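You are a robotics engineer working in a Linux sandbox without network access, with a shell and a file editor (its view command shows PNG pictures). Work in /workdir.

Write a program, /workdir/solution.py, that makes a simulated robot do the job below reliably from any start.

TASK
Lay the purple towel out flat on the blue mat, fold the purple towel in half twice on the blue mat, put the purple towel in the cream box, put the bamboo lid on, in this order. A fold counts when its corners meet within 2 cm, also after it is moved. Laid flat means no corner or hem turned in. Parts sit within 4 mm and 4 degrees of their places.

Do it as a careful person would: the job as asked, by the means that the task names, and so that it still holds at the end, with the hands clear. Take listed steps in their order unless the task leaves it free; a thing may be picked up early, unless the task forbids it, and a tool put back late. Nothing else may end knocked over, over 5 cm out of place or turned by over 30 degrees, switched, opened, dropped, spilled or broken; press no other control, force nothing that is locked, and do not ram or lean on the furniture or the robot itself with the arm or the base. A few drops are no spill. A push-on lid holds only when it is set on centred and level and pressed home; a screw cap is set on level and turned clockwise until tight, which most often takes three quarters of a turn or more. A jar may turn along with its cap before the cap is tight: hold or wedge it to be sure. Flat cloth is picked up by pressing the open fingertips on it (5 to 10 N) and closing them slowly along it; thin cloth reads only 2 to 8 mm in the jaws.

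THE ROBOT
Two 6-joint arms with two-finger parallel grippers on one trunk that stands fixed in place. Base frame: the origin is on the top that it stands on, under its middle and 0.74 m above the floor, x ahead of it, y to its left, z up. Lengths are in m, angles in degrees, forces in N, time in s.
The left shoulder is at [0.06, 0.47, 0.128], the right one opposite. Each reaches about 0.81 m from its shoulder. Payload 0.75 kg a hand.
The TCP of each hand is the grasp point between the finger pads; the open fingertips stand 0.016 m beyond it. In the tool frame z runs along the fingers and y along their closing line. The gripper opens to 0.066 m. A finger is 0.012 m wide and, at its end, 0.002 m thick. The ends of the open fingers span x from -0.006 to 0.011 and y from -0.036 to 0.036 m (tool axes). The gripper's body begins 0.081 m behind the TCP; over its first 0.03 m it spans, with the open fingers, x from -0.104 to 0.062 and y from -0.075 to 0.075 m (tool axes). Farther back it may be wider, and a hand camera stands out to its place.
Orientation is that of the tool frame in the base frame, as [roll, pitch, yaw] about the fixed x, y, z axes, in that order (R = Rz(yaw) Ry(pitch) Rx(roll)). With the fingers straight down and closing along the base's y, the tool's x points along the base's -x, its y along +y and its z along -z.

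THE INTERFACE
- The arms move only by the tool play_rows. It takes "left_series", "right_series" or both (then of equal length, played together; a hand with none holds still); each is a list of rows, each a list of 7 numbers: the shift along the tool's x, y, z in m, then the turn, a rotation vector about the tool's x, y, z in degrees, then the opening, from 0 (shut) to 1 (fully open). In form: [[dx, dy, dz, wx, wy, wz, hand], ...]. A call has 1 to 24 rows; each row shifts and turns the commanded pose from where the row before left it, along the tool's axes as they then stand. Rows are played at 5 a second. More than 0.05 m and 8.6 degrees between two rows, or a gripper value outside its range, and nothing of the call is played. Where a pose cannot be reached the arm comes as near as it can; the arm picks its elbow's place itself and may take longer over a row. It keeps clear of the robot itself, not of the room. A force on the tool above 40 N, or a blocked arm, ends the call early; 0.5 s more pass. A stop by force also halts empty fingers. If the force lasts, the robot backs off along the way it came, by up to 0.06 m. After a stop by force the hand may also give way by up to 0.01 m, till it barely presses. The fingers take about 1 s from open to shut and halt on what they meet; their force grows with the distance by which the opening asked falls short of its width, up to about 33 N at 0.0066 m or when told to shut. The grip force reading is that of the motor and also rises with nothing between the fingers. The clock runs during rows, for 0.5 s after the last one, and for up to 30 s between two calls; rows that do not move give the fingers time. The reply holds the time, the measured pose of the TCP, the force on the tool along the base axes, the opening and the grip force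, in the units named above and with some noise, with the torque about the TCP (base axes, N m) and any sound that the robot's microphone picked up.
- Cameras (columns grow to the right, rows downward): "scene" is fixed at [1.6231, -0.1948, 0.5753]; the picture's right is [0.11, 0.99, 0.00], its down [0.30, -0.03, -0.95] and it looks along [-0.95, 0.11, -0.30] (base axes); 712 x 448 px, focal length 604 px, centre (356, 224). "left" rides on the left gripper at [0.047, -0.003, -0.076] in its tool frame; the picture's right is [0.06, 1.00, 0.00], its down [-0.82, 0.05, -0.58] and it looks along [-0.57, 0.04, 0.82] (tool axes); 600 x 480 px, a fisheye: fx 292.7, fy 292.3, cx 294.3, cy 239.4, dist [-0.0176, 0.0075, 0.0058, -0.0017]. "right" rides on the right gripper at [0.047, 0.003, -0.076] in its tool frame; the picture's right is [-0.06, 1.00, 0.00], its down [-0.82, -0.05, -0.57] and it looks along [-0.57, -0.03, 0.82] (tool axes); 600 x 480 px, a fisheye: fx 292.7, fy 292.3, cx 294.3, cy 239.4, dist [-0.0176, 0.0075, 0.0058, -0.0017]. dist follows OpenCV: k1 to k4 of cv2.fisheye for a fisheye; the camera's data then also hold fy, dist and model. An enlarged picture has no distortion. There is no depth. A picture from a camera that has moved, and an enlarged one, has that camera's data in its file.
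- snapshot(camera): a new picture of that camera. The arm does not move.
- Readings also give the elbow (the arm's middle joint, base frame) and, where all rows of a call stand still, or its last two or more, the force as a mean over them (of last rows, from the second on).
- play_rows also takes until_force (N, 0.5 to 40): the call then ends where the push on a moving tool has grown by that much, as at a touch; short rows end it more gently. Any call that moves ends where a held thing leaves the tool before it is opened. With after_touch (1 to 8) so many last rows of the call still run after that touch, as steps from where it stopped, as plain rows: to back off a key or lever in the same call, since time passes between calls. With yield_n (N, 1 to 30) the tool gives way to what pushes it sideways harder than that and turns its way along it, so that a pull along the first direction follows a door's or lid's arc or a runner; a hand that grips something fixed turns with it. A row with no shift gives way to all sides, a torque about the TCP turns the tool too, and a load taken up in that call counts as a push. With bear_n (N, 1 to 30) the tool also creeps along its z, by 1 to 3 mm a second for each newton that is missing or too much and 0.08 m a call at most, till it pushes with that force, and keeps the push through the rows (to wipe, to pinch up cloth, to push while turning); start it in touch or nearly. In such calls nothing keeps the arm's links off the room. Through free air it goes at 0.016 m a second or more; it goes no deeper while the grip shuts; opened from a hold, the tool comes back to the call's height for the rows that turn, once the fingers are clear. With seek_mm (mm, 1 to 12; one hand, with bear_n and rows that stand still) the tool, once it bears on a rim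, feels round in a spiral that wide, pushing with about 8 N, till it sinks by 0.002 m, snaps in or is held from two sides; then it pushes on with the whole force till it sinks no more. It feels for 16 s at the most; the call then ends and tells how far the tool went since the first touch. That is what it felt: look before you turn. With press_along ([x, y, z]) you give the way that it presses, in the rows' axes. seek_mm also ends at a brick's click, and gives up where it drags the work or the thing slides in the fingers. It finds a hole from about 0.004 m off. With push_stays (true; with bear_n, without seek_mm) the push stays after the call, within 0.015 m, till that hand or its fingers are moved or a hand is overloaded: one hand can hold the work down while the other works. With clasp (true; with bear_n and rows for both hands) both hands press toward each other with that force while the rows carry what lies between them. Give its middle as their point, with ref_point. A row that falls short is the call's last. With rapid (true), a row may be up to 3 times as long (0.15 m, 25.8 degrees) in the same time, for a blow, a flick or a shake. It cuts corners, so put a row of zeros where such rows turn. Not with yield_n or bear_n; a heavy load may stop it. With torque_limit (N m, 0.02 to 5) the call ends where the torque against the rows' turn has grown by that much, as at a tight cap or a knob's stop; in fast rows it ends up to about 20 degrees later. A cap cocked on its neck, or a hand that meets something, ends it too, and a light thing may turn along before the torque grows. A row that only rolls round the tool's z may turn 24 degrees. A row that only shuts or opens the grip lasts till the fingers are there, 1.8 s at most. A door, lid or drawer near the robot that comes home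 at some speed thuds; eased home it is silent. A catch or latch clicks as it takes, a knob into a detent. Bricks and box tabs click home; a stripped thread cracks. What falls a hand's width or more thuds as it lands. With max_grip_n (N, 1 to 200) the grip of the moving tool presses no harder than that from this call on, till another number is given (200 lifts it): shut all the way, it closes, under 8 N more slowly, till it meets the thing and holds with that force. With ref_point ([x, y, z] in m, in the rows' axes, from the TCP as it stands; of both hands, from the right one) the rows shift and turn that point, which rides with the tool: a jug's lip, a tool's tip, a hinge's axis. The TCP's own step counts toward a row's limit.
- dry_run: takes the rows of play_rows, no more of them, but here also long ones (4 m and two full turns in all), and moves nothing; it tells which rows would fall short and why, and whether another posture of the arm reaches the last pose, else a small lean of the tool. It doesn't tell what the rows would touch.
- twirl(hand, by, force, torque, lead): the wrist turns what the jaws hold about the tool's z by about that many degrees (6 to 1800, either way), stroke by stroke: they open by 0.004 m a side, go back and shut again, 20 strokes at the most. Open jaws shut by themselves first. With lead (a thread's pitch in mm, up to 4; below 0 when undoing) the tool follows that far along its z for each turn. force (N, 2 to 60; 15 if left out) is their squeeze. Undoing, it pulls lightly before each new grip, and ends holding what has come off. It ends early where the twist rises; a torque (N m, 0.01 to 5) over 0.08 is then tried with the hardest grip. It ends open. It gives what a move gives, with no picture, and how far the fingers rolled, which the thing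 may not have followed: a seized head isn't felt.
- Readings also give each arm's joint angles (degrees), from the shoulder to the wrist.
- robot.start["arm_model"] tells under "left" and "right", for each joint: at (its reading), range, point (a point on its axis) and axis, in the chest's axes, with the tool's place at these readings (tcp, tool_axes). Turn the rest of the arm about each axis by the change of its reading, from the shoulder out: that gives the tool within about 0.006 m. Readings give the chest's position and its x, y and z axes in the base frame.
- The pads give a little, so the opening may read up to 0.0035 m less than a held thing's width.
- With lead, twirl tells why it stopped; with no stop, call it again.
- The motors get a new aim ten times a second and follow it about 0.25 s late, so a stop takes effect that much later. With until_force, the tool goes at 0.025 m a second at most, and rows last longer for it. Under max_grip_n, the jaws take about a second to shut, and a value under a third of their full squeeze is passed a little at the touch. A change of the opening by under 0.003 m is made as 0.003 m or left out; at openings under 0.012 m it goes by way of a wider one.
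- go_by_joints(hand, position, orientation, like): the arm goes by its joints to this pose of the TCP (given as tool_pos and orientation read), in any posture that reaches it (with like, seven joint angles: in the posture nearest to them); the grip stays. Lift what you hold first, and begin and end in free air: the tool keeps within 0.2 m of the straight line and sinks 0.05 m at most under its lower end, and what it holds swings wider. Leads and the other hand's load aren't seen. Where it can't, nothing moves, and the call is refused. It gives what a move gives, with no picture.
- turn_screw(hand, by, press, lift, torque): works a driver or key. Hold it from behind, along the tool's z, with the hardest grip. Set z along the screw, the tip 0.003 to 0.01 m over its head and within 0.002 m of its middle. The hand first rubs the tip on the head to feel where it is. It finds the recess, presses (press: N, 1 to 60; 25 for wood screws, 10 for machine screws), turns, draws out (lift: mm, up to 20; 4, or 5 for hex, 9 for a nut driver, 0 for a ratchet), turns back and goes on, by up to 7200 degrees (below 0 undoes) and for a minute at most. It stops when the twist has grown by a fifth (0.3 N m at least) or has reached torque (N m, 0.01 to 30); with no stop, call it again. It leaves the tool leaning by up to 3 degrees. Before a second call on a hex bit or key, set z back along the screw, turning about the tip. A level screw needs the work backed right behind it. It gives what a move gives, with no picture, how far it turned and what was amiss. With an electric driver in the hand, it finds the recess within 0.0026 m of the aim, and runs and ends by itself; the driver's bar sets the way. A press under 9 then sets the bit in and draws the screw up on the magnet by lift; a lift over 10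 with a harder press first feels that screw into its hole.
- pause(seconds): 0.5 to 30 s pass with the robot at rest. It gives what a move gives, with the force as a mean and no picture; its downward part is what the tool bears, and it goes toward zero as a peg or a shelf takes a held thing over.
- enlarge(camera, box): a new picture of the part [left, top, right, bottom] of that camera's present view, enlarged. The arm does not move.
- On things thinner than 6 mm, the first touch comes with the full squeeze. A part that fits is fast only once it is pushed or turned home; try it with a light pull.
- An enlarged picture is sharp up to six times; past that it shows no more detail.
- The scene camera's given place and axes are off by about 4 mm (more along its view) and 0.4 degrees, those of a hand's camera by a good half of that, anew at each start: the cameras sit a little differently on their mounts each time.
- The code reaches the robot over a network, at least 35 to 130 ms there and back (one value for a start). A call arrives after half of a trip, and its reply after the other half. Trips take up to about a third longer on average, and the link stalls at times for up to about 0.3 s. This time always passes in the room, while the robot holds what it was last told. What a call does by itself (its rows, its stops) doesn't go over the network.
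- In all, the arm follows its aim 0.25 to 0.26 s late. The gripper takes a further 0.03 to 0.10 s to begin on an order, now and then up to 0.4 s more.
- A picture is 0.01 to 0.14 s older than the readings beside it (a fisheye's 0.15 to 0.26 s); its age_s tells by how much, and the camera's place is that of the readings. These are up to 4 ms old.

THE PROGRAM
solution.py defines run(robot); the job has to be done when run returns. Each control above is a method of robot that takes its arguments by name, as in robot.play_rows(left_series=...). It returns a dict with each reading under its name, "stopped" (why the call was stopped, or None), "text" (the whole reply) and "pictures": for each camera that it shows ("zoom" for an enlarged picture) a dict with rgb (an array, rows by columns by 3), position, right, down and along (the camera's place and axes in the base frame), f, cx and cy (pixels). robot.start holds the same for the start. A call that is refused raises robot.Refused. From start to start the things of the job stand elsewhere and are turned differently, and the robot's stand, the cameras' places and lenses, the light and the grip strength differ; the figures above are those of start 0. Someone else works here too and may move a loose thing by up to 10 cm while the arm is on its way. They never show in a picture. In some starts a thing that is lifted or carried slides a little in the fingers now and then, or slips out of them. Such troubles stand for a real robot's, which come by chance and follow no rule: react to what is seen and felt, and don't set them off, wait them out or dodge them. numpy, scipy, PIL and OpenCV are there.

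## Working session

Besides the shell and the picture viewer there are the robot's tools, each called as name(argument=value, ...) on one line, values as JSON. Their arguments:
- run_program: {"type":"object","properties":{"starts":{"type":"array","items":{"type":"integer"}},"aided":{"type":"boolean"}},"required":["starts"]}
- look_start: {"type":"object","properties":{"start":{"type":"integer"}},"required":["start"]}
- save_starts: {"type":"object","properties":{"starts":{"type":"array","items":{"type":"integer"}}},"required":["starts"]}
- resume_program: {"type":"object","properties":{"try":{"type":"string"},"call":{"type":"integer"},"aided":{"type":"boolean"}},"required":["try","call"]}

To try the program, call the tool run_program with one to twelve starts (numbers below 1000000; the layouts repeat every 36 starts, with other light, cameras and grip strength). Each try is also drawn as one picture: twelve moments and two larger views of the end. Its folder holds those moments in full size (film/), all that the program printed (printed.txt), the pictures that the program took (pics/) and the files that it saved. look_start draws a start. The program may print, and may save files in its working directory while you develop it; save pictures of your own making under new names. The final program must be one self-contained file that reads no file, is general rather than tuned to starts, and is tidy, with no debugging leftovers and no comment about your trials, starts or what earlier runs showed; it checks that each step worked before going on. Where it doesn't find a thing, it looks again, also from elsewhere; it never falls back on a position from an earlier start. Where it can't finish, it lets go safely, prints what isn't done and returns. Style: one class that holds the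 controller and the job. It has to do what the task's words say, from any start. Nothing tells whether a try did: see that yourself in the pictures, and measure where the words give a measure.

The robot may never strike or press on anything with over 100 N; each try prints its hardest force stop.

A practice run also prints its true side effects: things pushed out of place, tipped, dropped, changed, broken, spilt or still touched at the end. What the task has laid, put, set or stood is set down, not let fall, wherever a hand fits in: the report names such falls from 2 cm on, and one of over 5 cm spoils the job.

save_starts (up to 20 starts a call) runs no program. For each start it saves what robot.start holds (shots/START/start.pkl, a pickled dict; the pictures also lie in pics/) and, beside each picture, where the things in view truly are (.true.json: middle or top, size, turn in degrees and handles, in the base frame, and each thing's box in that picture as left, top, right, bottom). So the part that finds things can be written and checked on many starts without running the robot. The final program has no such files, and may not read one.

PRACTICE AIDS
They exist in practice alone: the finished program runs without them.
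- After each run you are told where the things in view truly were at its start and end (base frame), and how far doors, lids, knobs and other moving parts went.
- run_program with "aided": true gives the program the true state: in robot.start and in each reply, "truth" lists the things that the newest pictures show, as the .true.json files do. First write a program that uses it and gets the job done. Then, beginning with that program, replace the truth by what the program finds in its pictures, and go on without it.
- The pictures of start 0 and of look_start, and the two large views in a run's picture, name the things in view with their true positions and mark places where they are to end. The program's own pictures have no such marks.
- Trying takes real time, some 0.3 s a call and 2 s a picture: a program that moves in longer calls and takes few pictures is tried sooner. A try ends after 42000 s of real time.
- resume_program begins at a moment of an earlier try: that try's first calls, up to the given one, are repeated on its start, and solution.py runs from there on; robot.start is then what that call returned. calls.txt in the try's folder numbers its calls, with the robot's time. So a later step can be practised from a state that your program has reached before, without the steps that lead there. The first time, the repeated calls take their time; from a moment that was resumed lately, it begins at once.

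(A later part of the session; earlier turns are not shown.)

```bash
cd /workdir; sed -n 1,380p dev/job.py
```

```text
class TowelJob:
    """Spreads the towel, folds it twice, puts it in the box and closes the box."""

    def __init__(self, robot):
        self.robot = robot
        self.reading = robot.start
        self.offsets = {hand: np.zeros(9) for hand in HANDS}
        self.doubt = {hand: np.diag(OFFSET_SPREAD**2) for hand in HANDS}
        self.mat_doubt = np.diag([0.025, 0.025, 0, 0, 0, 0])**2
        self.mounts = {hand: [] for hand in HANDS}
        self.cast = {}
        self.grip = {hand: 1.0 for hand in HANDS}
        self.holding = set()
        self.mat = self.box = self.box_seen = self.lid = self.load_at = None
        self.knob_offset = 0.0
        self.just_moved = False
        self.tried_tips = []
        self.doubled = self.layered = False
        self.laid_ways = []
        self.overreach = [0.0, 0.0]
        self.undone = ["lay the towel flat", "fold it once", "fold it twice", "put it in the box", "put the lid on"]

    def run(self):
        steps = list(self.undone)
        try:
            self.find_mat()
            self.pack_towel(steps)
            self.close_box()
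            self.undone = []
        except (Setback, self.robot.Refused) as problem:
            print(f"Stopped: {problem}.")
        self.recover()
        print("Not done: " + ", ".join(self.undone) + "." if self.undone else "The job is done.")

    # ------------------------------------------------------------ moving

    def pose(self, hand):
        """The hand's pose: its reading, corrected by the joints' offsets."""
        tcp, axes = read_pose(self.reading, hand)
        error = error_model(hand, tcp, axes) @ self.offsets[hand]
        axes = rotation(error[3:]) @ axes
        return pose_of(hand, tcp + error[:3] + TCP_TO_TIP * axes[:, 2], axes)

    def aim(self, hand, pose):
        axes = axes_of(pose)
        tcp = pose[:3] - TCP_TO_TIP * axes[:, 2]
        error = np.zeros(6)
        for _ in range(2):
            error = error_model(hand, tcp - error[:3], rotation(-error[3:]) @ axes) @ self.offsets[hand]
        return with_sag(hand, *eased(hand, tcp - error[:3], rotation(-error[3:]) @ axes))

    def play(self, paths, **options):
        """One call through poses that have the grip as a seventh number."""
        series, longest = {}, LONGEST_ROW * (3 if options.get("rapid") else 1)
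        for hand, path in paths.items():
            tcp, axes = with_sag(hand, *read_pose(self.reading, hand))
            rows = series[hand + "_series"] = []
            for pose in path:
                next_tcp, next_axes = self.aim(hand, pose)
                row = np.array([(next_tcp - tcp) @ axes, Rotation.from_matrix(axes.T @ next_axes).as_rotvec(degrees=True)])
                row *= (longest / np.maximum(np.linalg.norm(row, axis=1), longest))[:, None]
                rows.append([*row.ravel().tolist(), float(np.clip(pose[6], 0, 1))])
                tcp, axes = tcp + axes @ row[0], axes @ rotation(np.radians(row[1]))
            self.grip[hand] = rows[-1][6]
        self.reading, self.just_moved = self.robot.play_rows(**series, **options), True
        if "right" in self.holding:
            self.load_at = self.pose("right")
        stopped = self.reading["stopped"]
        if stopped and "left the tool" not in stopped:
            raise Setback(stopped)
        lost = {hand for hand in self.holding if self.reading[hand + "_opening"] < 0.0012}
        if lost:
            self.holding -= lost
            raise Setback("the load slipped out of the fingers")

    def plan(self, ways, grip, step):
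        last = {hand: np.append(self.pose(hand), self.grip[hand] if grip is None else grip) for hand in ways}
        paths = {hand: [] for hand in ways}
        for goals in zip(*ways.values()):
            goals = {hand: np.append(goal[:6], last[hand][6]) for hand, goal in zip(ways, goals)}
            changes = [goals[hand] - last[hand] for hand in ways]
            count = 1 + int(max(max(np.linalg.norm(change[:3]) / step,
                                    (abs(change[3]) + np.linalg.norm(change[4:6])) / 8) for change in changes))
            for hand in ways:
                paths[hand] += list(np.linspace(last[hand], goals[hand], count + 1)[1:])
            last = goals
        return {hand: np.array(path) for hand, path in paths.items()}

    def move(self, ways, grip=None, step=0.04):
        """Lead each hand through its list of poses; the hands pass their waypoints together."""
        failures = 0
        while len(next(iter(ways.values()))):
            paths = self.plan(ways, grip, step)
            self.play({hand: path[:24] for hand, path in paths.items()})
            gaps = np.max([np.linalg.norm((path[:24, :6] - self.pose(hand)) * np.repeat([1, 0.002], 3), axis=1)
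                           for hand, path in paths.items()], axis=0)
            arrived = gaps[-1] < 0.03 and not self.reading["stopped"]
            failures += not arrived
            if failures > 3:
                raise Setback("a hand does not get to its place")
            done = len(gaps) if arrived else min(gaps.argmin() + 1, len(gaps) - 1)
            ways = {hand: path[done:] for hand, path in paths.items()}

    def settle(self, goals, within=0.0025):
        """Go to the poses, and again while the joints' friction leaves a hand short of its own."""
        for _ in range(3):
            self.move({hand: [goal] for hand, goal in goals.items()})
            if all(np.linalg.norm((self.pose(hand) - goal)[:3]) < within for hand, goal in goals.items()):
                break

    def travel(self, goals, grip=1.0):
        """Take empty hands to their poses, above all that stands on the table; an idle hand goes aside."""
        ways = {}
        for hand in HANDS:
            if hand in goals or hand not in self.holding:
                now, goal = self.pose(hand), goals[hand] if hand in goals else posture(hand, *PARKING[hand])
                ends = [pose if pose[2] > CLEAR_HEIGHT else posture(hand, pose[:2], CLEAR_HEIGHT, pose[3]) for pose in (now, goal)]
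                if hand in goals or np.linalg.norm((now - goal)[:3]) > 0.03:
                    ways[hand] = [*ends, goal]
        for hand, other in (HANDS, HANDS[::-1]):
            if len(ways) == 2 and np.linalg.norm((self.pose(hand) - ways[other][-1])[:2]) < 0.22:
                self.move({hand: ways.pop(hand)}, grip)
        if ways:
            self.move(ways, grip)

    def release(self, hands, grip, retreat=(0.0, 0.0, 0.05)):
        self.holding -= set(hands)
        self.play({hand: [[*self.pose(hand), grip]] for hand in hands})
        self.move({hand: [self.pose(hand) + [*retreat, 0, 0, 0]] for hand in hands})

    def recover(self):
        """Set down what the hands still hold, open them and take them out of the way."""
        for step in (self.bend_elbows, self.set_down, lambda: self.travel({})):
            try:
                step()
            except (Setback, self.robot.Refused) as problem:
                print(f"While clearing the hands: {problem}.")
                self.holding.clear()

    def bend_elbows(self):
        """An arm that is nearly straight stalls on its own friction in straight moves, but not by its joints."""
        for hand in HANDS:
            if self.reading[hand + "_joint angles"][3] < 20:
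                tcp = read_pose(self.reading, hand)[0]
                goal = tcp + 0.07 * unit(SHOULDER[hand] - tcp) + [0, 0, 0.05]
                self.reading = self.robot.go_by_joints(hand=hand, position=goal.tolist(), orientation=self.reading[hand + "_orientation"])

    def set_down(self):
        if self.holding and self.lid is not None:
            self.put_lid_back()
        elif self.holding:
            ways = {}
            for hand in self.holding:
                now = self.pose(hand)
                y = np.clip(now[1], *self.mat[1] + ([0.16, 0.25] if hand == "left" else [-0.11, -0.08]))
                x = self.mat[0] + (0.07 if now[0] < self.mat[0] else -0.1)
                ways[hand] = [posture(hand, (now[0], y), max(now[2], 0.08), now[3]), posture(hand, (x, y), 0.03, now[3])]
            self.move(ways)
            self.release(list(ways), 0.7)

    # ------------------------------------------------------------ looking

    def picture(self, camera):
        """Pictures lag behind the readings, so the arms come to rest first."""
        if self.just_moved:
            self.reading, self.just_moved = self.robot.pause(seconds=0.5), False
        picture = self.robot.snapshot(camera=camera)["pictures"][camera]
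        if camera not in self.cast:
            self.cast[camera] = colour_cast(make_view(picture))
        return make_view(picture, self.cast[camera])

    def look(self, hand, by_mat=True):
        """A picture of the hand's camera. The mat's lines in it tell the camera's place and the joints' offsets."""
        view = self.picture(hand)
        tcp, axes = read_pose(self.reading, hand)
        if self.reading[hand + "_opening"] > 0.0655 and tcp[2] > 0.2:
            shift = mount_shift(view, tcp, axes)
            if shift is not None:
                self.mounts[hand].append(shift)
        if self.mounts[hand]:
            view.at = view.at + axes @ np.median(self.mounts[hand], axis=0)
        model, doubt = error_model(hand, tcp, axes), self.doubt[hand]
        error, variance = model @ self.offsets[hand], model @ doubt @ model.T + np.diag(PLAY_SPREAD**2) + self.mat_doubt
        fit = fit_to_mat(view, tcp, error, variance, self.mat) if by_mat else None
        view.exact = fit is not None
        if view.exact:
            gain = doubt @ model.T @ np.linalg.inv(variance)
            self.offsets[hand] = self.offsets[hand] + gain @ (fit[0] - error)
            self.doubt[hand] = doubt - gain @ (variance - fit[1]) @ gain.T
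            mat_error = self.mat_doubt @ np.linalg.solve(variance, fit[0] - error)
            self.mat[:2] -= mat_error[:2]
            error, self.mat_doubt = fit[0] - mat_error, np.zeros((6, 6))
        return move_view(view, tcp, error)

    def find_mat(self):
        """Find the mat with the scene camera, and tie both hands' readings to it."""
        for _ in range(3):
            view = self.picture("scene")
            plan = from_above(view, mat_mask(view).astype(np.float32) - table_mask(view), 0.0, 2)
            self.mat, score = match_rectangle(plan, MAT_HALF, (0.2, 0.4, -0.4), WORKTOP, 0.0)
            if score > 0.35:
                break
            self.travel({})
        else:
            raise Setback("the mat is not in sight")
        loose = list(HANDS)
        for offset, height in (((-0.08, 0.0), 0.29), ((-0.02, 0.02), 0.24), ((-0.12, -0.02), 0.2)):
            sides = {"left": (0, 0.16), "right": (0, -0.19)}
            self.travel({hand: posture(hand, self.mat[:2] + offset + sides[hand], height, 0) for hand in HANDS})
            for hand in list(loose):
                if self.look(hand).exact:
                    loose.remove(hand)
            if not loose:
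                return
        raise Setback("a hand's camera does not make out the mat")

    def towel_spots(self):
        """Places to look for the towel: where the scene camera shows it, then all along the table."""
        view = self.picture("scene")
        mask = morph(from_above(view, towel_mask(view, 0.3), 0.01) > 0.5, cv2.MORPH_CLOSE, 9) & WORKTOP
        count, labels, stats, _ = cv2.connectedComponentsWithStats(mask.astype(np.uint8))
        spots = [self.mat[:2] + [0, side] for side in (0.0, 0.3, -0.3)]
        if count > 1 and stats[1:, 4].max() * CELL**2 > 0.004:
            spots.insert(0, PLAN[labels == 1 + stats[1:, 4].argmax()].mean(0))
        return spots

    def hand_for(self, spot):
        return "left" if spot[1] > self.mat[1] - MAT_HALF[1] + 0.05 else "right"

    def survey(self, height):
        """The towel's outline and creases, seen from as many places as it takes."""
        for spot in self.towel_spots():
            aims, views = {self.hand_for(spot): spot - [0.04, 0]}, []
            if abs(spot[1] - self.mat[1]) < 0.15:
                aims = {"left": spot + [-0.06, 0.13], "right": spot + [-0.06, -0.13]}
            while len(views) < 5:
                self.travel({hand: posture(hand, np.maximum(aim, [0.2, -1]), 0, 0, standoff=0.32) for hand, aim in aims.items()})
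                views += [self.look(hand) for hand in aims]
                towel = outline_of(views, height)
                if towel is None or towel.unseen.sum() < 8:
                    break
                unseen = towel.points[towel.unseen]
                missing = unseen[cKDTree([view.at[:2] for view in views]).query(unseen)[0].argmax()]
                aims = {self.hand_for(missing): missing}
            if towel is not None:
                towel.creases = max((creases_of(view, height) for view in views), key=len)
                return towel
        raise Setback("the towel is not in sight")

    def find_case(self, places, height, weights, refine, where, by_mat):
        """The pose of the box or the lid, seen from straight above it by the right hand."""
        for place in places:
            for _ in range(3):
                spot = place[:2] - 0.02 * heading(place[2])
                self.travel({"right": posture("right", spot, 0.255 + height, place[2])})
                view = self.look("right", by_mat)
                plan = from_above(view, np.where(in_sight(view), warmth(view) - 0.1, 0), height, 2)
                found, score = match_rectangle(np.where(where[::2, ::2], plan, -0.14), CASE_HALF, weights, where & WORKTOP, place[2])
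                if score < 0.05:
                    break
                if np.linalg.norm(found[:2] - place[:2]) > 0.035:
                    found[2] = place[2] + np.clip(found[2] - place[2], -25, 25)
                elif abs(found[2] - place[2]) < 12:
                    pose, hits = refine(view, np.array([*found[:2], height, found[2], 0, 0]))
                    if np.sort(hits)[1] > 0.5:
                        return pose, view
                place = found
        raise Setback("the box or the lid is not in sight")

    def places(self, known, sides):
        """Where to look for a thing (x, y, yaw): where it was last seen, then at these distances from the mat."""
        return ([] if known is None else [known[[0, 1, 3]]]) + [np.array([0.33, self.mat[1] + side, 0]) for side in sides]

    def find_box(self):
        self.box, view = self.find_case(self.places(self.box, (-0.36, -0.52, -0.2)), RIM_HEIGHT, (-0.6, 1.6, -1), fit_box,
                                        PLAN[..., 1] < self.mat[1] + MAT_HALF[1], True)
        self.box_seen = self.picture("scene")
        return view

    def find_lid(self):
        """The lid's pose: on the table or, once it has been carried, also on the box or leaning on its wall."""
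        depth = depth_in(self.box, PLAN)
        rests = [(self.places(self.lid, (-0.58, -0.42, -0.2)), PLUG + PLATE, 0, depth < 0)]
        if self.lid is not None:
            rests.insert(int(depth_in(self.box, self.load_at[:2]) < 0.02), (self.places(self.load_at, ()), RIM_HEIGHT + PLATE, 0, depth > -0.01))
            rests.append((self.places(self.load_at, ()), 0.04, 18, depth < 0))
        for places, height, tilt, where in rests:
            lean = [0, 0, 0, 0, *tilt * unit(self.box[:2] - (self.box if self.lid is None else self.lid)[:2])]
            with suppress(Setback):
                return self.find_case(places, height, (0.6, 0.4, -1), lambda view, guess: fit_lid(view, guess + lean), where, False)[0]
        raise Setback("the lid is not in sight")

    def box_moved(self):
        """Whether the box's foot, as the scene camera sees it, has changed since the box was found."""
        before, now = self.box_seen, self.picture("scene")
        toward = (PLAN - self.box[:2]) @ unit(now.at[:2] - self.box[:2])
        band = (np.abs(depth_in(self.box, PLAN)) < 0.035) & (toward > 0.02)
        if self.lid is not None:
            band &= depth_in(self.lid, PLAN) < -0.04
        for view in (before, now):
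            band &= from_above(view, in_sight(view) & ~morph(towel_mask(view, 0.2), cv2.MORPH_DILATE, 7)) > 0.99
        was, stands = (from_above(view, np.clip(warmth(view), 0, 0.15))[band] for view in (before, now))
        return band.any() and np.mean(np.abs(stands - was) > 0.08) > 0.08

    # ------------------------------------------------------------ the towel

    def pack_towel(self, steps):
        """Look at the towel, take the step that its state calls for, and so on until it lies in the box."""
        folds = -1
        for _ in range(50):
            try:
                if self.box is None or self.box_moved():
                    self.find_box()
                    self.make_room()
                towel = self.survey(LAYER * 2**min(folds + 1, 2))
                folds = self.progress(towel, folds)
                self.undone = steps[folds + 1:]
                (self.spread, self.fold_across, self.fold_along, self.put_in_box)[folds + 1](towel)
                if folds == 2:
                    self.undone = steps[-1:]
                    return
            except Setback as problem:
                print(f"Trying again: {problem}.")
                self.recover()
        raise Setback("the towel does not come to lie as it should")

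    def progress(self, towel, folds):
        """The number of good folds that the towel now has, at most one more than before; -1 unless it is flat."""
        quad, _ = quad_of(towel)
        overhang = (np.abs(quad - self.mat[:2]) - MAT_HALF).max()
        if folds >= 1 and has_size(towel, FOLDED_TWICE, 0.016):
            return 2 if self.corners_meet(towel, {"right": 0}, 2) else -1
        if folds >= 0 and has_size(towel, FOLDED_ONCE, 0.012) and overhang < 0.06:
            return 1 if self.corners_meet(towel, {"left": 1, "right": 0}, 1) else -1
        square = abs(bearing(quad[1] - quad[0]) - 90) < 8
        return 0 if lies_flat(towel) and overhang < 0.004 and square and quad[:, 0].min() > 0.17 else -1

    def corners_meet(self, towel, indices, folds):
        """Look at the layers from just outside the quad's loose corners (an index for each hand).

        A top layer that falls short shows its edge; one that reaches too far makes the folded towel longer."""
        quad, top = quad_of(towel)[0], LAYER * 2**folds
        sides = {hand: np.array(sorted(quad[[index - 1, index - 3]] - quad[index], key=np.linalg.norm))
                 for hand, index in indices.items()}
        ahead = {hand: unit(pair[pair[:, 0].argmax()]) for hand, pair in sides.items()}
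        self.travel({hand: posture(hand, quad[index] - 0.015 * unit(sides[hand]).sum(0) + 0.047 * ahead[hand], 0.095 + top, bearing(ahead[hand]))
                     for hand, index in indices.items()})
        for hand, index in indices.items():
            gap = corner_gap(self.look(hand), quad[index], unit(sides[hand]), top)
            uneven = 2 * (np.linalg.norm(sides[hand][folds - 1]) - EVEN_FOLDS[folds - 1])
            if max(np.linalg.norm(gap), uneven) > MOST_GAP:
                self.overreach[folds - 1] += np.clip(gap[folds - 1] - uneven, -0.0025, 0.0025)
                return False
        return True

    def found_again(self, hand, towel, spot, height):
        """A spot by the towel's outline, as the hand's camera now shows it from close by."""
        near = outline_of([self.look(hand)], height)
        shift = near and shift_between(towel, near, spot)
        if shift is None:
            raise Setback("the towel is not where it was")
        return spot + shift

    def pinch(self, towel, spots, grip, layers=1, tilt=0.0):
        """Press the open fingertips on the cloth and close them. Spots: a hand's place and yaw."""
        def pose(hand, height):
            spot, yaw = spots[hand]
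            return swung(hand, posture(hand, spot, height, level_yaw(hand, spot, yaw), True), across(heading(yaw)) * tilt)

        hands, top = list(spots), LAYER * layers
        self.travel({hand: pose(hand, 0.05 + top) for hand in hands}, grip)
        spots = {hand: (self.found_again(hand, towel, spot, top), yaw) for hand, (spot, yaw) in spots.items()}
        self.settle({hand: pose(hand, 0.012 + top) for hand in hands}, 0.003)
        self.move({hand: [pose(hand, 0.003 + 0.5 * top)] for hand in hands})
        rows = [grip] * (2 + 2 * layers) + [0]
        self.play({hand: [[*self.pose(hand), row] for row in rows] for hand in hands}, bear_n=4 + layers)
        self.holding |= set(hands)
        self.move({hand: [pose(hand, 0.04 + top)] for hand in hands}, grip=0)
```

```bash
cd /workdir; sed -n 380,740p dev/job.py
```

```text
        self.move({hand: [pose(hand, 0.04 + top)] for hand in hands}, grip=0)

    def pinch_edge(self, towel, left, right, way):
        """Take a long edge by its two ends; way is 1 for the far edge and -1 for the near one."""
        along = unit(right - left)
        inward = -way * across(along)
        self.pinch(towel, {"left": (left + EDGE_INSET * along + EDGE_BITE * inward, bearing(along)),
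                           "right": (right - EDGE_INSET * along + EDGE_BITE * inward, bearing(-along))}, EDGE_GRIP)

    def pair(self, way, y, gap, yaws=(-90, 90)):
        """Poses for both hands, a gap apart, along a list of (x, height)."""
        return {hand: [posture(hand, (x, y + side * gap / 2), height, yaw, height < 0.015) for x, height in way]
                for hand, side, yaw in zip(HANDS, (1, -1), yaws)}

    def towel_place(self):
        """Where the flat towel is to lie: the x of its near edge and the y of its middle."""
        right = max(-0.07, left_wall(self.box)[:, 1].max() + BOX_GAP, self.mat[1] - MAT_HALF[1] + 0.025)
        return np.clip(0.2, self.mat[0] - 0.168, self.mat[0] - 0.14), min(right + TOWEL_LENGTH / 2, self.mat[1] + LEEWAY)

    def make_room(self):
        """Nudge the box aside if it stands where the flat towel has to lie."""
        wall = left_wall(self.box)
        excess = np.clip(wall[:, 1] + BOX_GAP - (self.towel_place()[1] - TOWEL_LENGTH / 2), 0, 0.04)
        if excess.max() > 0.01:
            spot, out = np.average(wall, axis=0, weights=excess + 0.4 * excess.sum()), across(heading(self.box[3]))
            start, end = (posture("right", spot + away * out, 0.035, self.box[3])
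                          for away in (0.02, -(excess.mean() + excess.max()) / 2))
            self.travel({"right": start}, 0)
            self.move({"right": [end, start]}, step=0.008)
            self.travel({}, 0)
            self.find_box()

    def spread(self, towel):
        """Lay the towel down by its diagonal, which opens a long edge; then lay it out by its long edges in turn."""
        doubled, self.doubled = self.doubled, False
        edges = {-1: upper_edge(towel)} if doubled else {}
        if towel.area > OPEN_AREA and len(self.laid_ways) < 5:
            first = -self.laid_ways[-1] if self.laid_ways else 1
            edges = {way: outer_edge(towel, way) for way in (first, -first)}
        way = next((way for way, edge in edges.items() if edge), None)
        if self.hand_for(towel.points.mean(0)) == "right" or self.layered and towel.area < OPEN_AREA:
            self.shake_out(towel)
        elif way:
            self.laid_ways.append(way)
            self.lay_out(towel, *edges[way], way)
        else:
            self.laid_ways = []
            yaw = self.hang_by_tip(towel)
            self.take_tail()
            self.lay_by_diagonal(yaw)
            self.doubled = True

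    def lay_out(self, towel, left, right, way):
        """Hang the towel by a long edge and draw it down on the mat, outward (way 1) or inward (-1)."""
        self.pinch_edge(towel, left, right, way)
        near, y = self.towel_place()
        gap = min(np.linalg.norm(right - left) + 0.007, TOWEL_LENGTH) - 2 * EDGE_INSET
        end = near + TOWEL_WIDTH / 2 + way * (TOWEL_WIDTH / 2 - HELD_HEM)
        start = np.clip(end - way * 0.35, 0.13, 0.55)
        self.move(self.pair([((left[0] + right[0] + 2 * start) / 4, 0.23), (start, 0.32)], y, gap))
        curve = ((0.265, 0.24), (0.18, 0.19), (0.088, 0.115), (0.02, 0.04), (0.0, 0.012))
        self.move(self.pair([(end - way * rest, height) for rest, height in curve], y, gap))
        self.release(HANDS, 0.5, (0, 0, 0.08))

    def shake_out(self, towel):
        """Lift the towel by its top layer, so that any folds fall open, and trail it down on the mat."""
        middle, yaw = towel.points.mean(0), 0.0
        hand, boxed = "left" if middle[1] > 0.2 else "right", depth_in(self.box, middle) > -0.05
        spots = np.linspace(towel.points[(towel.points @ [-1, 1 if boxed else -1]).argmax()], middle, 12)
        spot = spots[np.minimum(depths_in_towel(towel, spots), 0.045).argmax()]
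        if boxed:
            yaw, room = self.box[3], CASE_HALF - [0.06, 0.06]
            spot = self.box[:2] + turn(yaw)[:2, :2] @ np.clip((spot - self.box[:2]) @ turn(yaw)[:2, :2], -room, room)
        self.layered = False
        self.travel({hand: posture(hand, spot, 0.075, yaw)}, EDGE_GRIP)
        self.play({hand: [[*self.pose(hand), row] for row in [EDGE_GRIP] * 23 + [0]]}, bear_n=5)
        self.holding.add(hand)
        y = self.mat[1] + (0.05 if hand == "left" else -0.06)
        trail = ((0.3, 0.49), (0.44, 0.42), (0.42, 0.3), (0.3, 0.15), (0.19, 0.04))
        self.move({hand: [posture(hand, spot, 0.42, yaw), *(posture(hand, (x, y), height, yaw) for x, height in trail)]}, grip=0)
        self.release([hand], EDGE_GRIP)

    def hang_by_tip(self, towel):
        """Lift the towel by its sharpest tip, and trail its lowest corner out on the mat; gives the hand's yaw.

        That corner flares toward the side of the fingers where the cloth lay, so this side has to trail."""
        def merit(corner):
            tried = sum(np.linalg.norm(corner.at - tip) < 0.12 for tip in self.tried_tips[-2:])
            stretch = max(np.linalg.norm(corner.at - SHOULDER["left"][:2]) - 0.55, 0)
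            return corner.sharpness - 0.3 * corner.inward[0] - tried - 5 * stretch

        tips = [corner for corner in corners_of(towel) if np.linalg.norm(corner.at - SHOULDER["left"][:2]) > 0.17]
        far = SimpleNamespace(at=towel.points[towel.points[:, 0].argmax()], inward=np.array([-1.0, 0.0]))
        tip = max(tips, key=merit, default=far)
        self.tried_tips.append(tip.at)
        yaw = wrap(bearing(tip.inward), 180)
        self.pinch(towel, {"left": (tip.at + 0.022 * tip.inward, yaw)}, 1.0)
        hold = -90 if heading(yaw) @ tip.inward > 0 else 85
        lifted = (self.pose("left")[:2] + [0.3, 0.3]) / 2
        self.move({"left": [posture("left", lifted, 0.3, (yaw + hold) / 2),
                            *(posture("left", (0.27, y), 0.49, hold) for y in (0.22, 0.13, 0.04))]})
        length = hanging_length(self.picture("scene"), self.pose("left")[:3])
        if length < 0.36:
            self.move({"left": [posture("left", (0.29, y), height, hold) for y, height in ((0.1, 0.4), (0.16, 0.3), (0.42, 0.04))]})
            self.release(["left"], 0.7)
            self.layered = True
            raise Setback("the towel did not hang by a corner")
        trail = ((0.07, -0.02), (0.13, 0.005), (0.2, 0.04), (0.28, 0.11), (0.34, 0.18))
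        self.move({"left": [posture("left", (0.27, y), length - drop, hold) for y, drop in trail]})
        return hold

    def take_tail(self):
        """With the right hand, take the corner that lies opposite the held one."""
        for attempt in range(3):
            self.travel({"right": posture("right", (0.25, -0.01), 0.17, 80)})
            tail = outline_of([self.look("right")], LAYER)
            if tail is None or tail.points[:, 1].min() > 0.21:
                raise Setback("the towel's free corner has not trailed out")
            tip = tail.points[tail.points[:, 1].argmin()]
            inward = unit(self.pose("left")[:2] - tip)
            try:
                self.pinch(tail, {"right": (tip + (0.025 + 0.005 * attempt) * inward, bearing(inward))}, 1.0)
                return
            except Setback:
                if "left" not in self.holding or attempt == 2:
                    raise

    def lay_by_diagonal(self, yaw):
        """Lay the doubled towel down with a brisk start, so that both hanging corners trail."""
        y, yaws = self.towel_place()[1] + 0.035, (yaw, 90)
        self.move(self.pair([(0.28, 0.27)], y, 0.36, yaws))
        self.move(self.pair([(0.18, 0.3), (0.14, 0.275)], y, 0.405, yaws))
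        sweep = ((0.22, 0.235), (0.28, 0.18), (0.32, 0.13), (0.35, 0.09), (0.375, 0.06), (0.4, 0.04), (0.42, 0.025), (0.435, 0.02))
        self.play({hand: [[*pose, 0] for pose in way] for hand, way in self.pair(sweep, y, 0.405, yaws).items()}, rapid=True)
        self.release(HANDS, 0.6, (0, 0, 0.07))

    def fold_across(self, towel):
        """Fold the far edge onto the near one, with a hand at either corner.

        The upper layer is set a little to the right, since the next fold pushes its left end out."""
        def arc(stages):
            return {hand: [swung(hand, posture(hand, starts[hand] + share * (goals[hand] - starts[hand]), height, yaws[hand]), lean * outward)
                           for share, height, lean in stages] for hand in HANDS}

        near_right, near_left, far_left, far_right = quad_of(towel)[0]
        self.layered, self.laid_ways = True, []
        self.pinch_edge(towel, far_left, far_right, 1)
        starts = {hand: self.pose(hand)[:2] for hand in HANDS}
        along = unit(near_right - near_left)
        outward = across(along)
        yaws = {"left": bearing(along), "right": bearing(-along)}
        corners = {"left": near_left + 0.018 * outward, "right": near_right + 0.018 * outward}
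        offsets = {hand: (HELD_HEM - beyond - self.overreach[0]) * outward + (FOLD_SHIFT + side * EDGE_INSET) * along
                   for hand, side, beyond in zip(HANDS, (1, -1), (0.004, 0.009))}
        goals = {hand: corners[hand] + offsets[hand] for hand in HANDS}
        try:
            self.move(arc([(0.2, 0.06, 0), (0.6, 0.07, 5)]))
            for hand in HANDS:
                goals[hand] = corner_near(self.look(hand), corners[hand], LAYER) + offsets[hand]
            self.move(arc([(0.8, 0.052, 24)]))
            self.settle({hand: way[0] for hand, way in arc([(1, 0.02, 30)]).items()}, 0.006)
        except Setback:
            back = {hand: way for hand, way in arc([(0.5, 0.09, 0), (-0.08, 0.02, 0)]).items() if hand in self.holding}
            if back:
                self.move(back)
                self.release(list(back), 0.5)
            raise
        self.release(HANDS, 0.4, (*-0.02 * outward, 0.04))

    def fold_along(self, towel):
        """Fold the left end onto the right one."""
        near_right, near_left, far_left, far_right = quad_of(towel)[0]
        along = unit(near_right + far_right - near_left - far_left)
        outward, yaw = across(along), bearing(across(along))
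        self.scoop("left", towel, near_left + FOLD_INSET * unit(far_left - near_left), along, 2)
        start, corner = self.pose("left")[:2], near_right
        offset = FOLD_INSET * outward + (self.overreach[1] - 0.033) * along
        self.move({"left": [posture("left", start + share * (corner + offset - start), height, yaw)
                            for share, height in ((0.02, 0.035), (0.1, 0.065), (0.3, 0.11), (0.62, 0.12))]}, grip=0)
        corner = corner_near(self.look("left"), corner, 2 * LAYER)
        self.move({"left": [posture("left", corner + offset - back * along, height, yaw)
                            for back, height in ((0.04, 0.1), (0.015, 0.075), (0.004, 0.05))]})
        self.settle({"left": posture("left", corner + offset, 0.036, yaw)})
        self.let_down("left", -along, 0.006)

    def inner_tip(self, hand, inward, opening):
        here = self.pose(hand)
        closing = axes_of(here)[:, 1]
        return here[:3] + opening / 2 * closing * np.sign(closing[:2] @ inward)

    def let_down(self, hand, inward, held):
        """Open about the inner fingertip, so that the outer one lets the held edge down, and lift off outward."""
        pin, opening = self.inner_tip(hand, inward, held), held + 0.033
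        stages = np.linspace((held, self.pose(hand)[4:] @ inward), (opening, 0), 11)[1:]
        self.holding.clear()
        self.play({hand: [pinning(pin, inward, *stage) for stage in stages]})
        pin = self.inner_tip(hand, inward, opening)
        self.play({hand: [pinning(pin + [*-out * inward, rise], inward, opening + 0.6 * out, 0)
                          for out, rise in ((0.002, 0.004), (0.006, 0.012), (0.012, 0.03), (0.012, 0.06))]})

    def scoop(self, hand, towel, edge, inward, layers):
        """Pin the layers with the inner finger, and slide the outer one under their edge."""
        opening, depth, rise = SCOOPS[layers]
        stages = [(gap, min(np.degrees(np.arcsin(min(rise / gap, 1))), MOST_TILT))
                  for gap in np.linspace(opening, STACK_HELD * layers / 4, 13)]

        def pose(height):
            return pinning(np.array([*edge + depth * inward, height]), inward, *stages[0])[:6]

        self.travel({hand: pose(rise + 0.058)}, opening / FULL_OPENING)
        edge = edge + (self.found_again(hand, towel, edge, 0.8 * layers * LAYER) - edge) @ inward * inward
        self.settle({hand: pose(layers * LAYER + 0.014)}, 0.003)
        self.move({hand: [pose(rise)]})
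        self.play({hand: [[*self.pose(hand), self.grip[hand]]] * 4}, bear_n=6)
        pin = self.inner_tip(hand, inward, opening)
        rows = [pinning(pin, inward, *stage) for stage in stages[1:]]
        self.play({hand: [*rows, [*rows[-1][:6], 0]]}, bear_n=6)
        self.holding.add(hand)

    def carry_stack(self, origin, inward, stages):
        """Lead the stack's held end through stages: how far inward of the origin, and how high."""
        poses = [posture("right", origin + ahead * inward, height, yaw_across(inward)) for ahead, height in stages]
        self.move({"right": [swung("right", pose, CARRY_TILT * inward) for pose in poses]}, grip=0)

    def release_stack(self, inward):
        """Open about the inner fingertip, so that the outer one lets the hems down, and lift off."""
        pin = self.inner_tip("right", inward, STACK_HELD)
        stages = np.linspace((0, STACK_HELD, CARRY_TILT), (0.003, 0.05, 3), 11)[1:]
        self.holding.clear()
        self.play({"right": [pinning(pin - [*out * inward, 0], inward, opening, tilt) for out, opening, tilt in stages]})
        self.move({"right": [self.pose("right") + [0, 0, 0.06, 0, 0, 0]]})

    def put_in_box(self, towel):
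        """Lift the folded towel by the middle of its hems, so that it hangs level, and lay it in the box."""
        near_right, near_left, far_left, far_right = quad_of(towel)[0]
        inward = unit(far_left + far_right - near_left - near_right)
        edge = near_right + 0.52 * (near_left - near_right)
        home = edge + FOLDED_TWICE[1] / 2 * inward
        self.find_box()
        way = -across(heading(self.box[3]))
        middle = self.box[:2] + 0.012 * way + 0.004 * across(way)
        self.scoop("right", towel, edge, inward, 4)
        self.carry_stack(home, inward, [(-0.02, 0.055)])
        if self.reading["right_opening"] < STACK_LEAST:
            self.carry_stack(home, inward, LAYING[-1:])
            self.release_stack(inward)
            raise Setback("the fingers did not catch all layers")
        self.carry_stack(home, inward, [(-0.005, 0.08), (0.02, 0.14), (0.02, 0.21)])
        for stages in (LAYING[:1], LAYING[1:3]):
            self.carry_stack(middle, way, stages)
            moved = self.box_moved()
            if moved or self.reading["right_opening"] < STACK_LEAST:
                self.carry_stack(middle, way, LAYING[:1])
                self.carry_stack(home, inward, LAYING)
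                self.release_stack(inward)
                raise Setback("the box was moved" if moved else "a layer slipped out of the fingers")
        self.carry_stack(middle, way, LAYING[3:])
        self.release_stack(way)
        towel = outline_of([self.find_box()], 0.004 + 4 * LAYER)
        if towel is None or depth_in(self.box, towel.points).min() < -0.002:
            raise Setback("the towel does not lie inside the box")
        if not (has_size(towel, FOLDED_TWICE[::-1], 0.02) and self.corners_meet(towel, {"right": 1}, 2)):
            raise Setback("the folds came apart in the box")

    # ------------------------------------------------------------ the lid

    def close_box(self):
        for attempt in range(6):
            try:
                lid = None if self.lid is None else self.find_lid()
                if lid is not None and lid[2] > 0.025:
                    self.grip_knob(lid)
                    self.put_lid_back()
                self.put_lid_on(watch_box=attempt < 3)
                return
            except Setback as problem:
                print(f"Trying again: {problem}.")
                self.recover()
        raise Setback("the lid does not go on")

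    def put_lid_on(self, watch_box):
        """Measure the box from close above it, fetch the lid, seat it, and check it from the same place."""
        self.find_box()
        over_box = posture("right", self.box[:2], LID_CARRY, self.box[3])
        self.travel({"right": over_box})
        self.box, hits = fit_box(self.look("right"), self.box, 2.0)
        if np.sort(hits)[1] < 0.3:
            raise Setback("the box is not where it was")
        self.lid = self.grip_knob(self.find_lid())
        self.move({"right": [self.lid + [0, 0, LID_CARRY - self.lid[2], 0, 0, 0], over_box]})
        seated = self.box + [0, 0, PLATE, 0, 0, 0]
        seat = self.held_lid()(seated)
        if watch_box and self.box_moved():
            raise Setback("the box was moved")
        self.settle({"right": seat + [0, 0, PLUG + 0.007, 0, 0, 0]}, 0.002)
        downhill = np.zeros(2)
        for _ in range(4):
            self.work_in(0.006 * downhill, seat[2])
            self.move({"right": [over_box]}, grip=1.0)
            lid, hits = fit_lid(self.look("right", False), seated)
            off = lid - seated
            if np.sort(hits)[1] < 0.3:
                break
            if off[2] < 0.0025 and np.linalg.norm(off[4:]) < 1.0:
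                return
            downhill = -unit(off[4:])
            self.grip_knob(lid)
            seat[2] = seated[2] + KNOB_GRIP
        raise Setback("the lid did not sink into its seat")

    def grip_knob(self, lid):
        """Take the lid by its knob; gives the lid's pose as seen from close by."""
        self.travel({"right": raised(lid, 0.055)})
        lid, hits = fit_lid(self.look("right", False), lid)
        if np.sort(hits)[1] < 0.3:
            raise Setback("the lid is not where it was")
        self.settle({"right": raised(lid, KNOB_GRIP)})
        self.knob_offset = (lid - self.pose("right"))[:2] @ heading(lid[3])
        self.play({"right": [[*self.pose("right"), 0]]})
        if not 0.015 < self.reading["right_opening"] < 0.034:
            self.release(["right"], 1.0)
            raise Setback("the fingers missed the knob")
        self.holding.add("right")
        return lid

    def held_lid(self):
        """A function that gives the hand's pose for a pose of the lid, as the lid now sits in the fingers."""
        view, hand = self.look("right", False), self.pose("right")
        guess = hand + [*self.knob_offset * heading(hand[3]), -KNOB_GRIP, 0, 0, 0]
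        lid, hits = fit_rectangle(view, view.red - view.blue, CASE_HALF, guess,
                                  np.array([0.001, 0.001, 0.005, 3, 4, 4]), (0.025, 0.01, 0.004), 0.02)
        if np.sort(hits)[1] < 0.1:
            raise Setback("the lid cannot be made out in the hand")
        offset, twist = (hand - lid)[:3] @ axes_of(lid), axes_of(lid).T @ axes_of(hand)
        return lambda goal: pose_of("right", goal[:3] + axes_of(goal) @ offset, axes_of(goal) @ twist)

    def work_in(self, shift, height):
        """Circle the lid under a light push until its plug sinks into the box, and let go of it."""
        for radius in (0.008, 0.013):
            circle = [shift + radius * heading(self.box[3] + angle) for angle in range(0, 421, 30)]
            here = self.pose("right")
            self.play({"right": [[*(here + [*spot, 0, 0, 0, 0]), 0] for spot in [(0, 0)] * 5 + circle + [shift] * 3]}, bear_n=3)
            if -0.01 < self.pose("right")[2] - height < 0.005:
                self.release(["right"], 0.6, (0, 0, 0.035))
                return
        raise Setback("the lid does not find its seat")

    def put_lid_back(self):
        now = self.pose("right")
        above = np.array([*now[:2], LID_CARRY, now[3], 0, 0]), self.lid + [0, 0, LID_CARRY - self.lid[2], 0, 0, 0]
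        self.move({"right": [*above, self.lid + [0, 0, 0.03, 0, 0, 0]]})
        self.settle({"right": self.lid + [0, 0, KNOB_GRIP + 0.002, 0, 0, 0]}, 0.004)
        self.release(["right"], 0.6)


def run(robot):
    TowelJob(robot).run()
```

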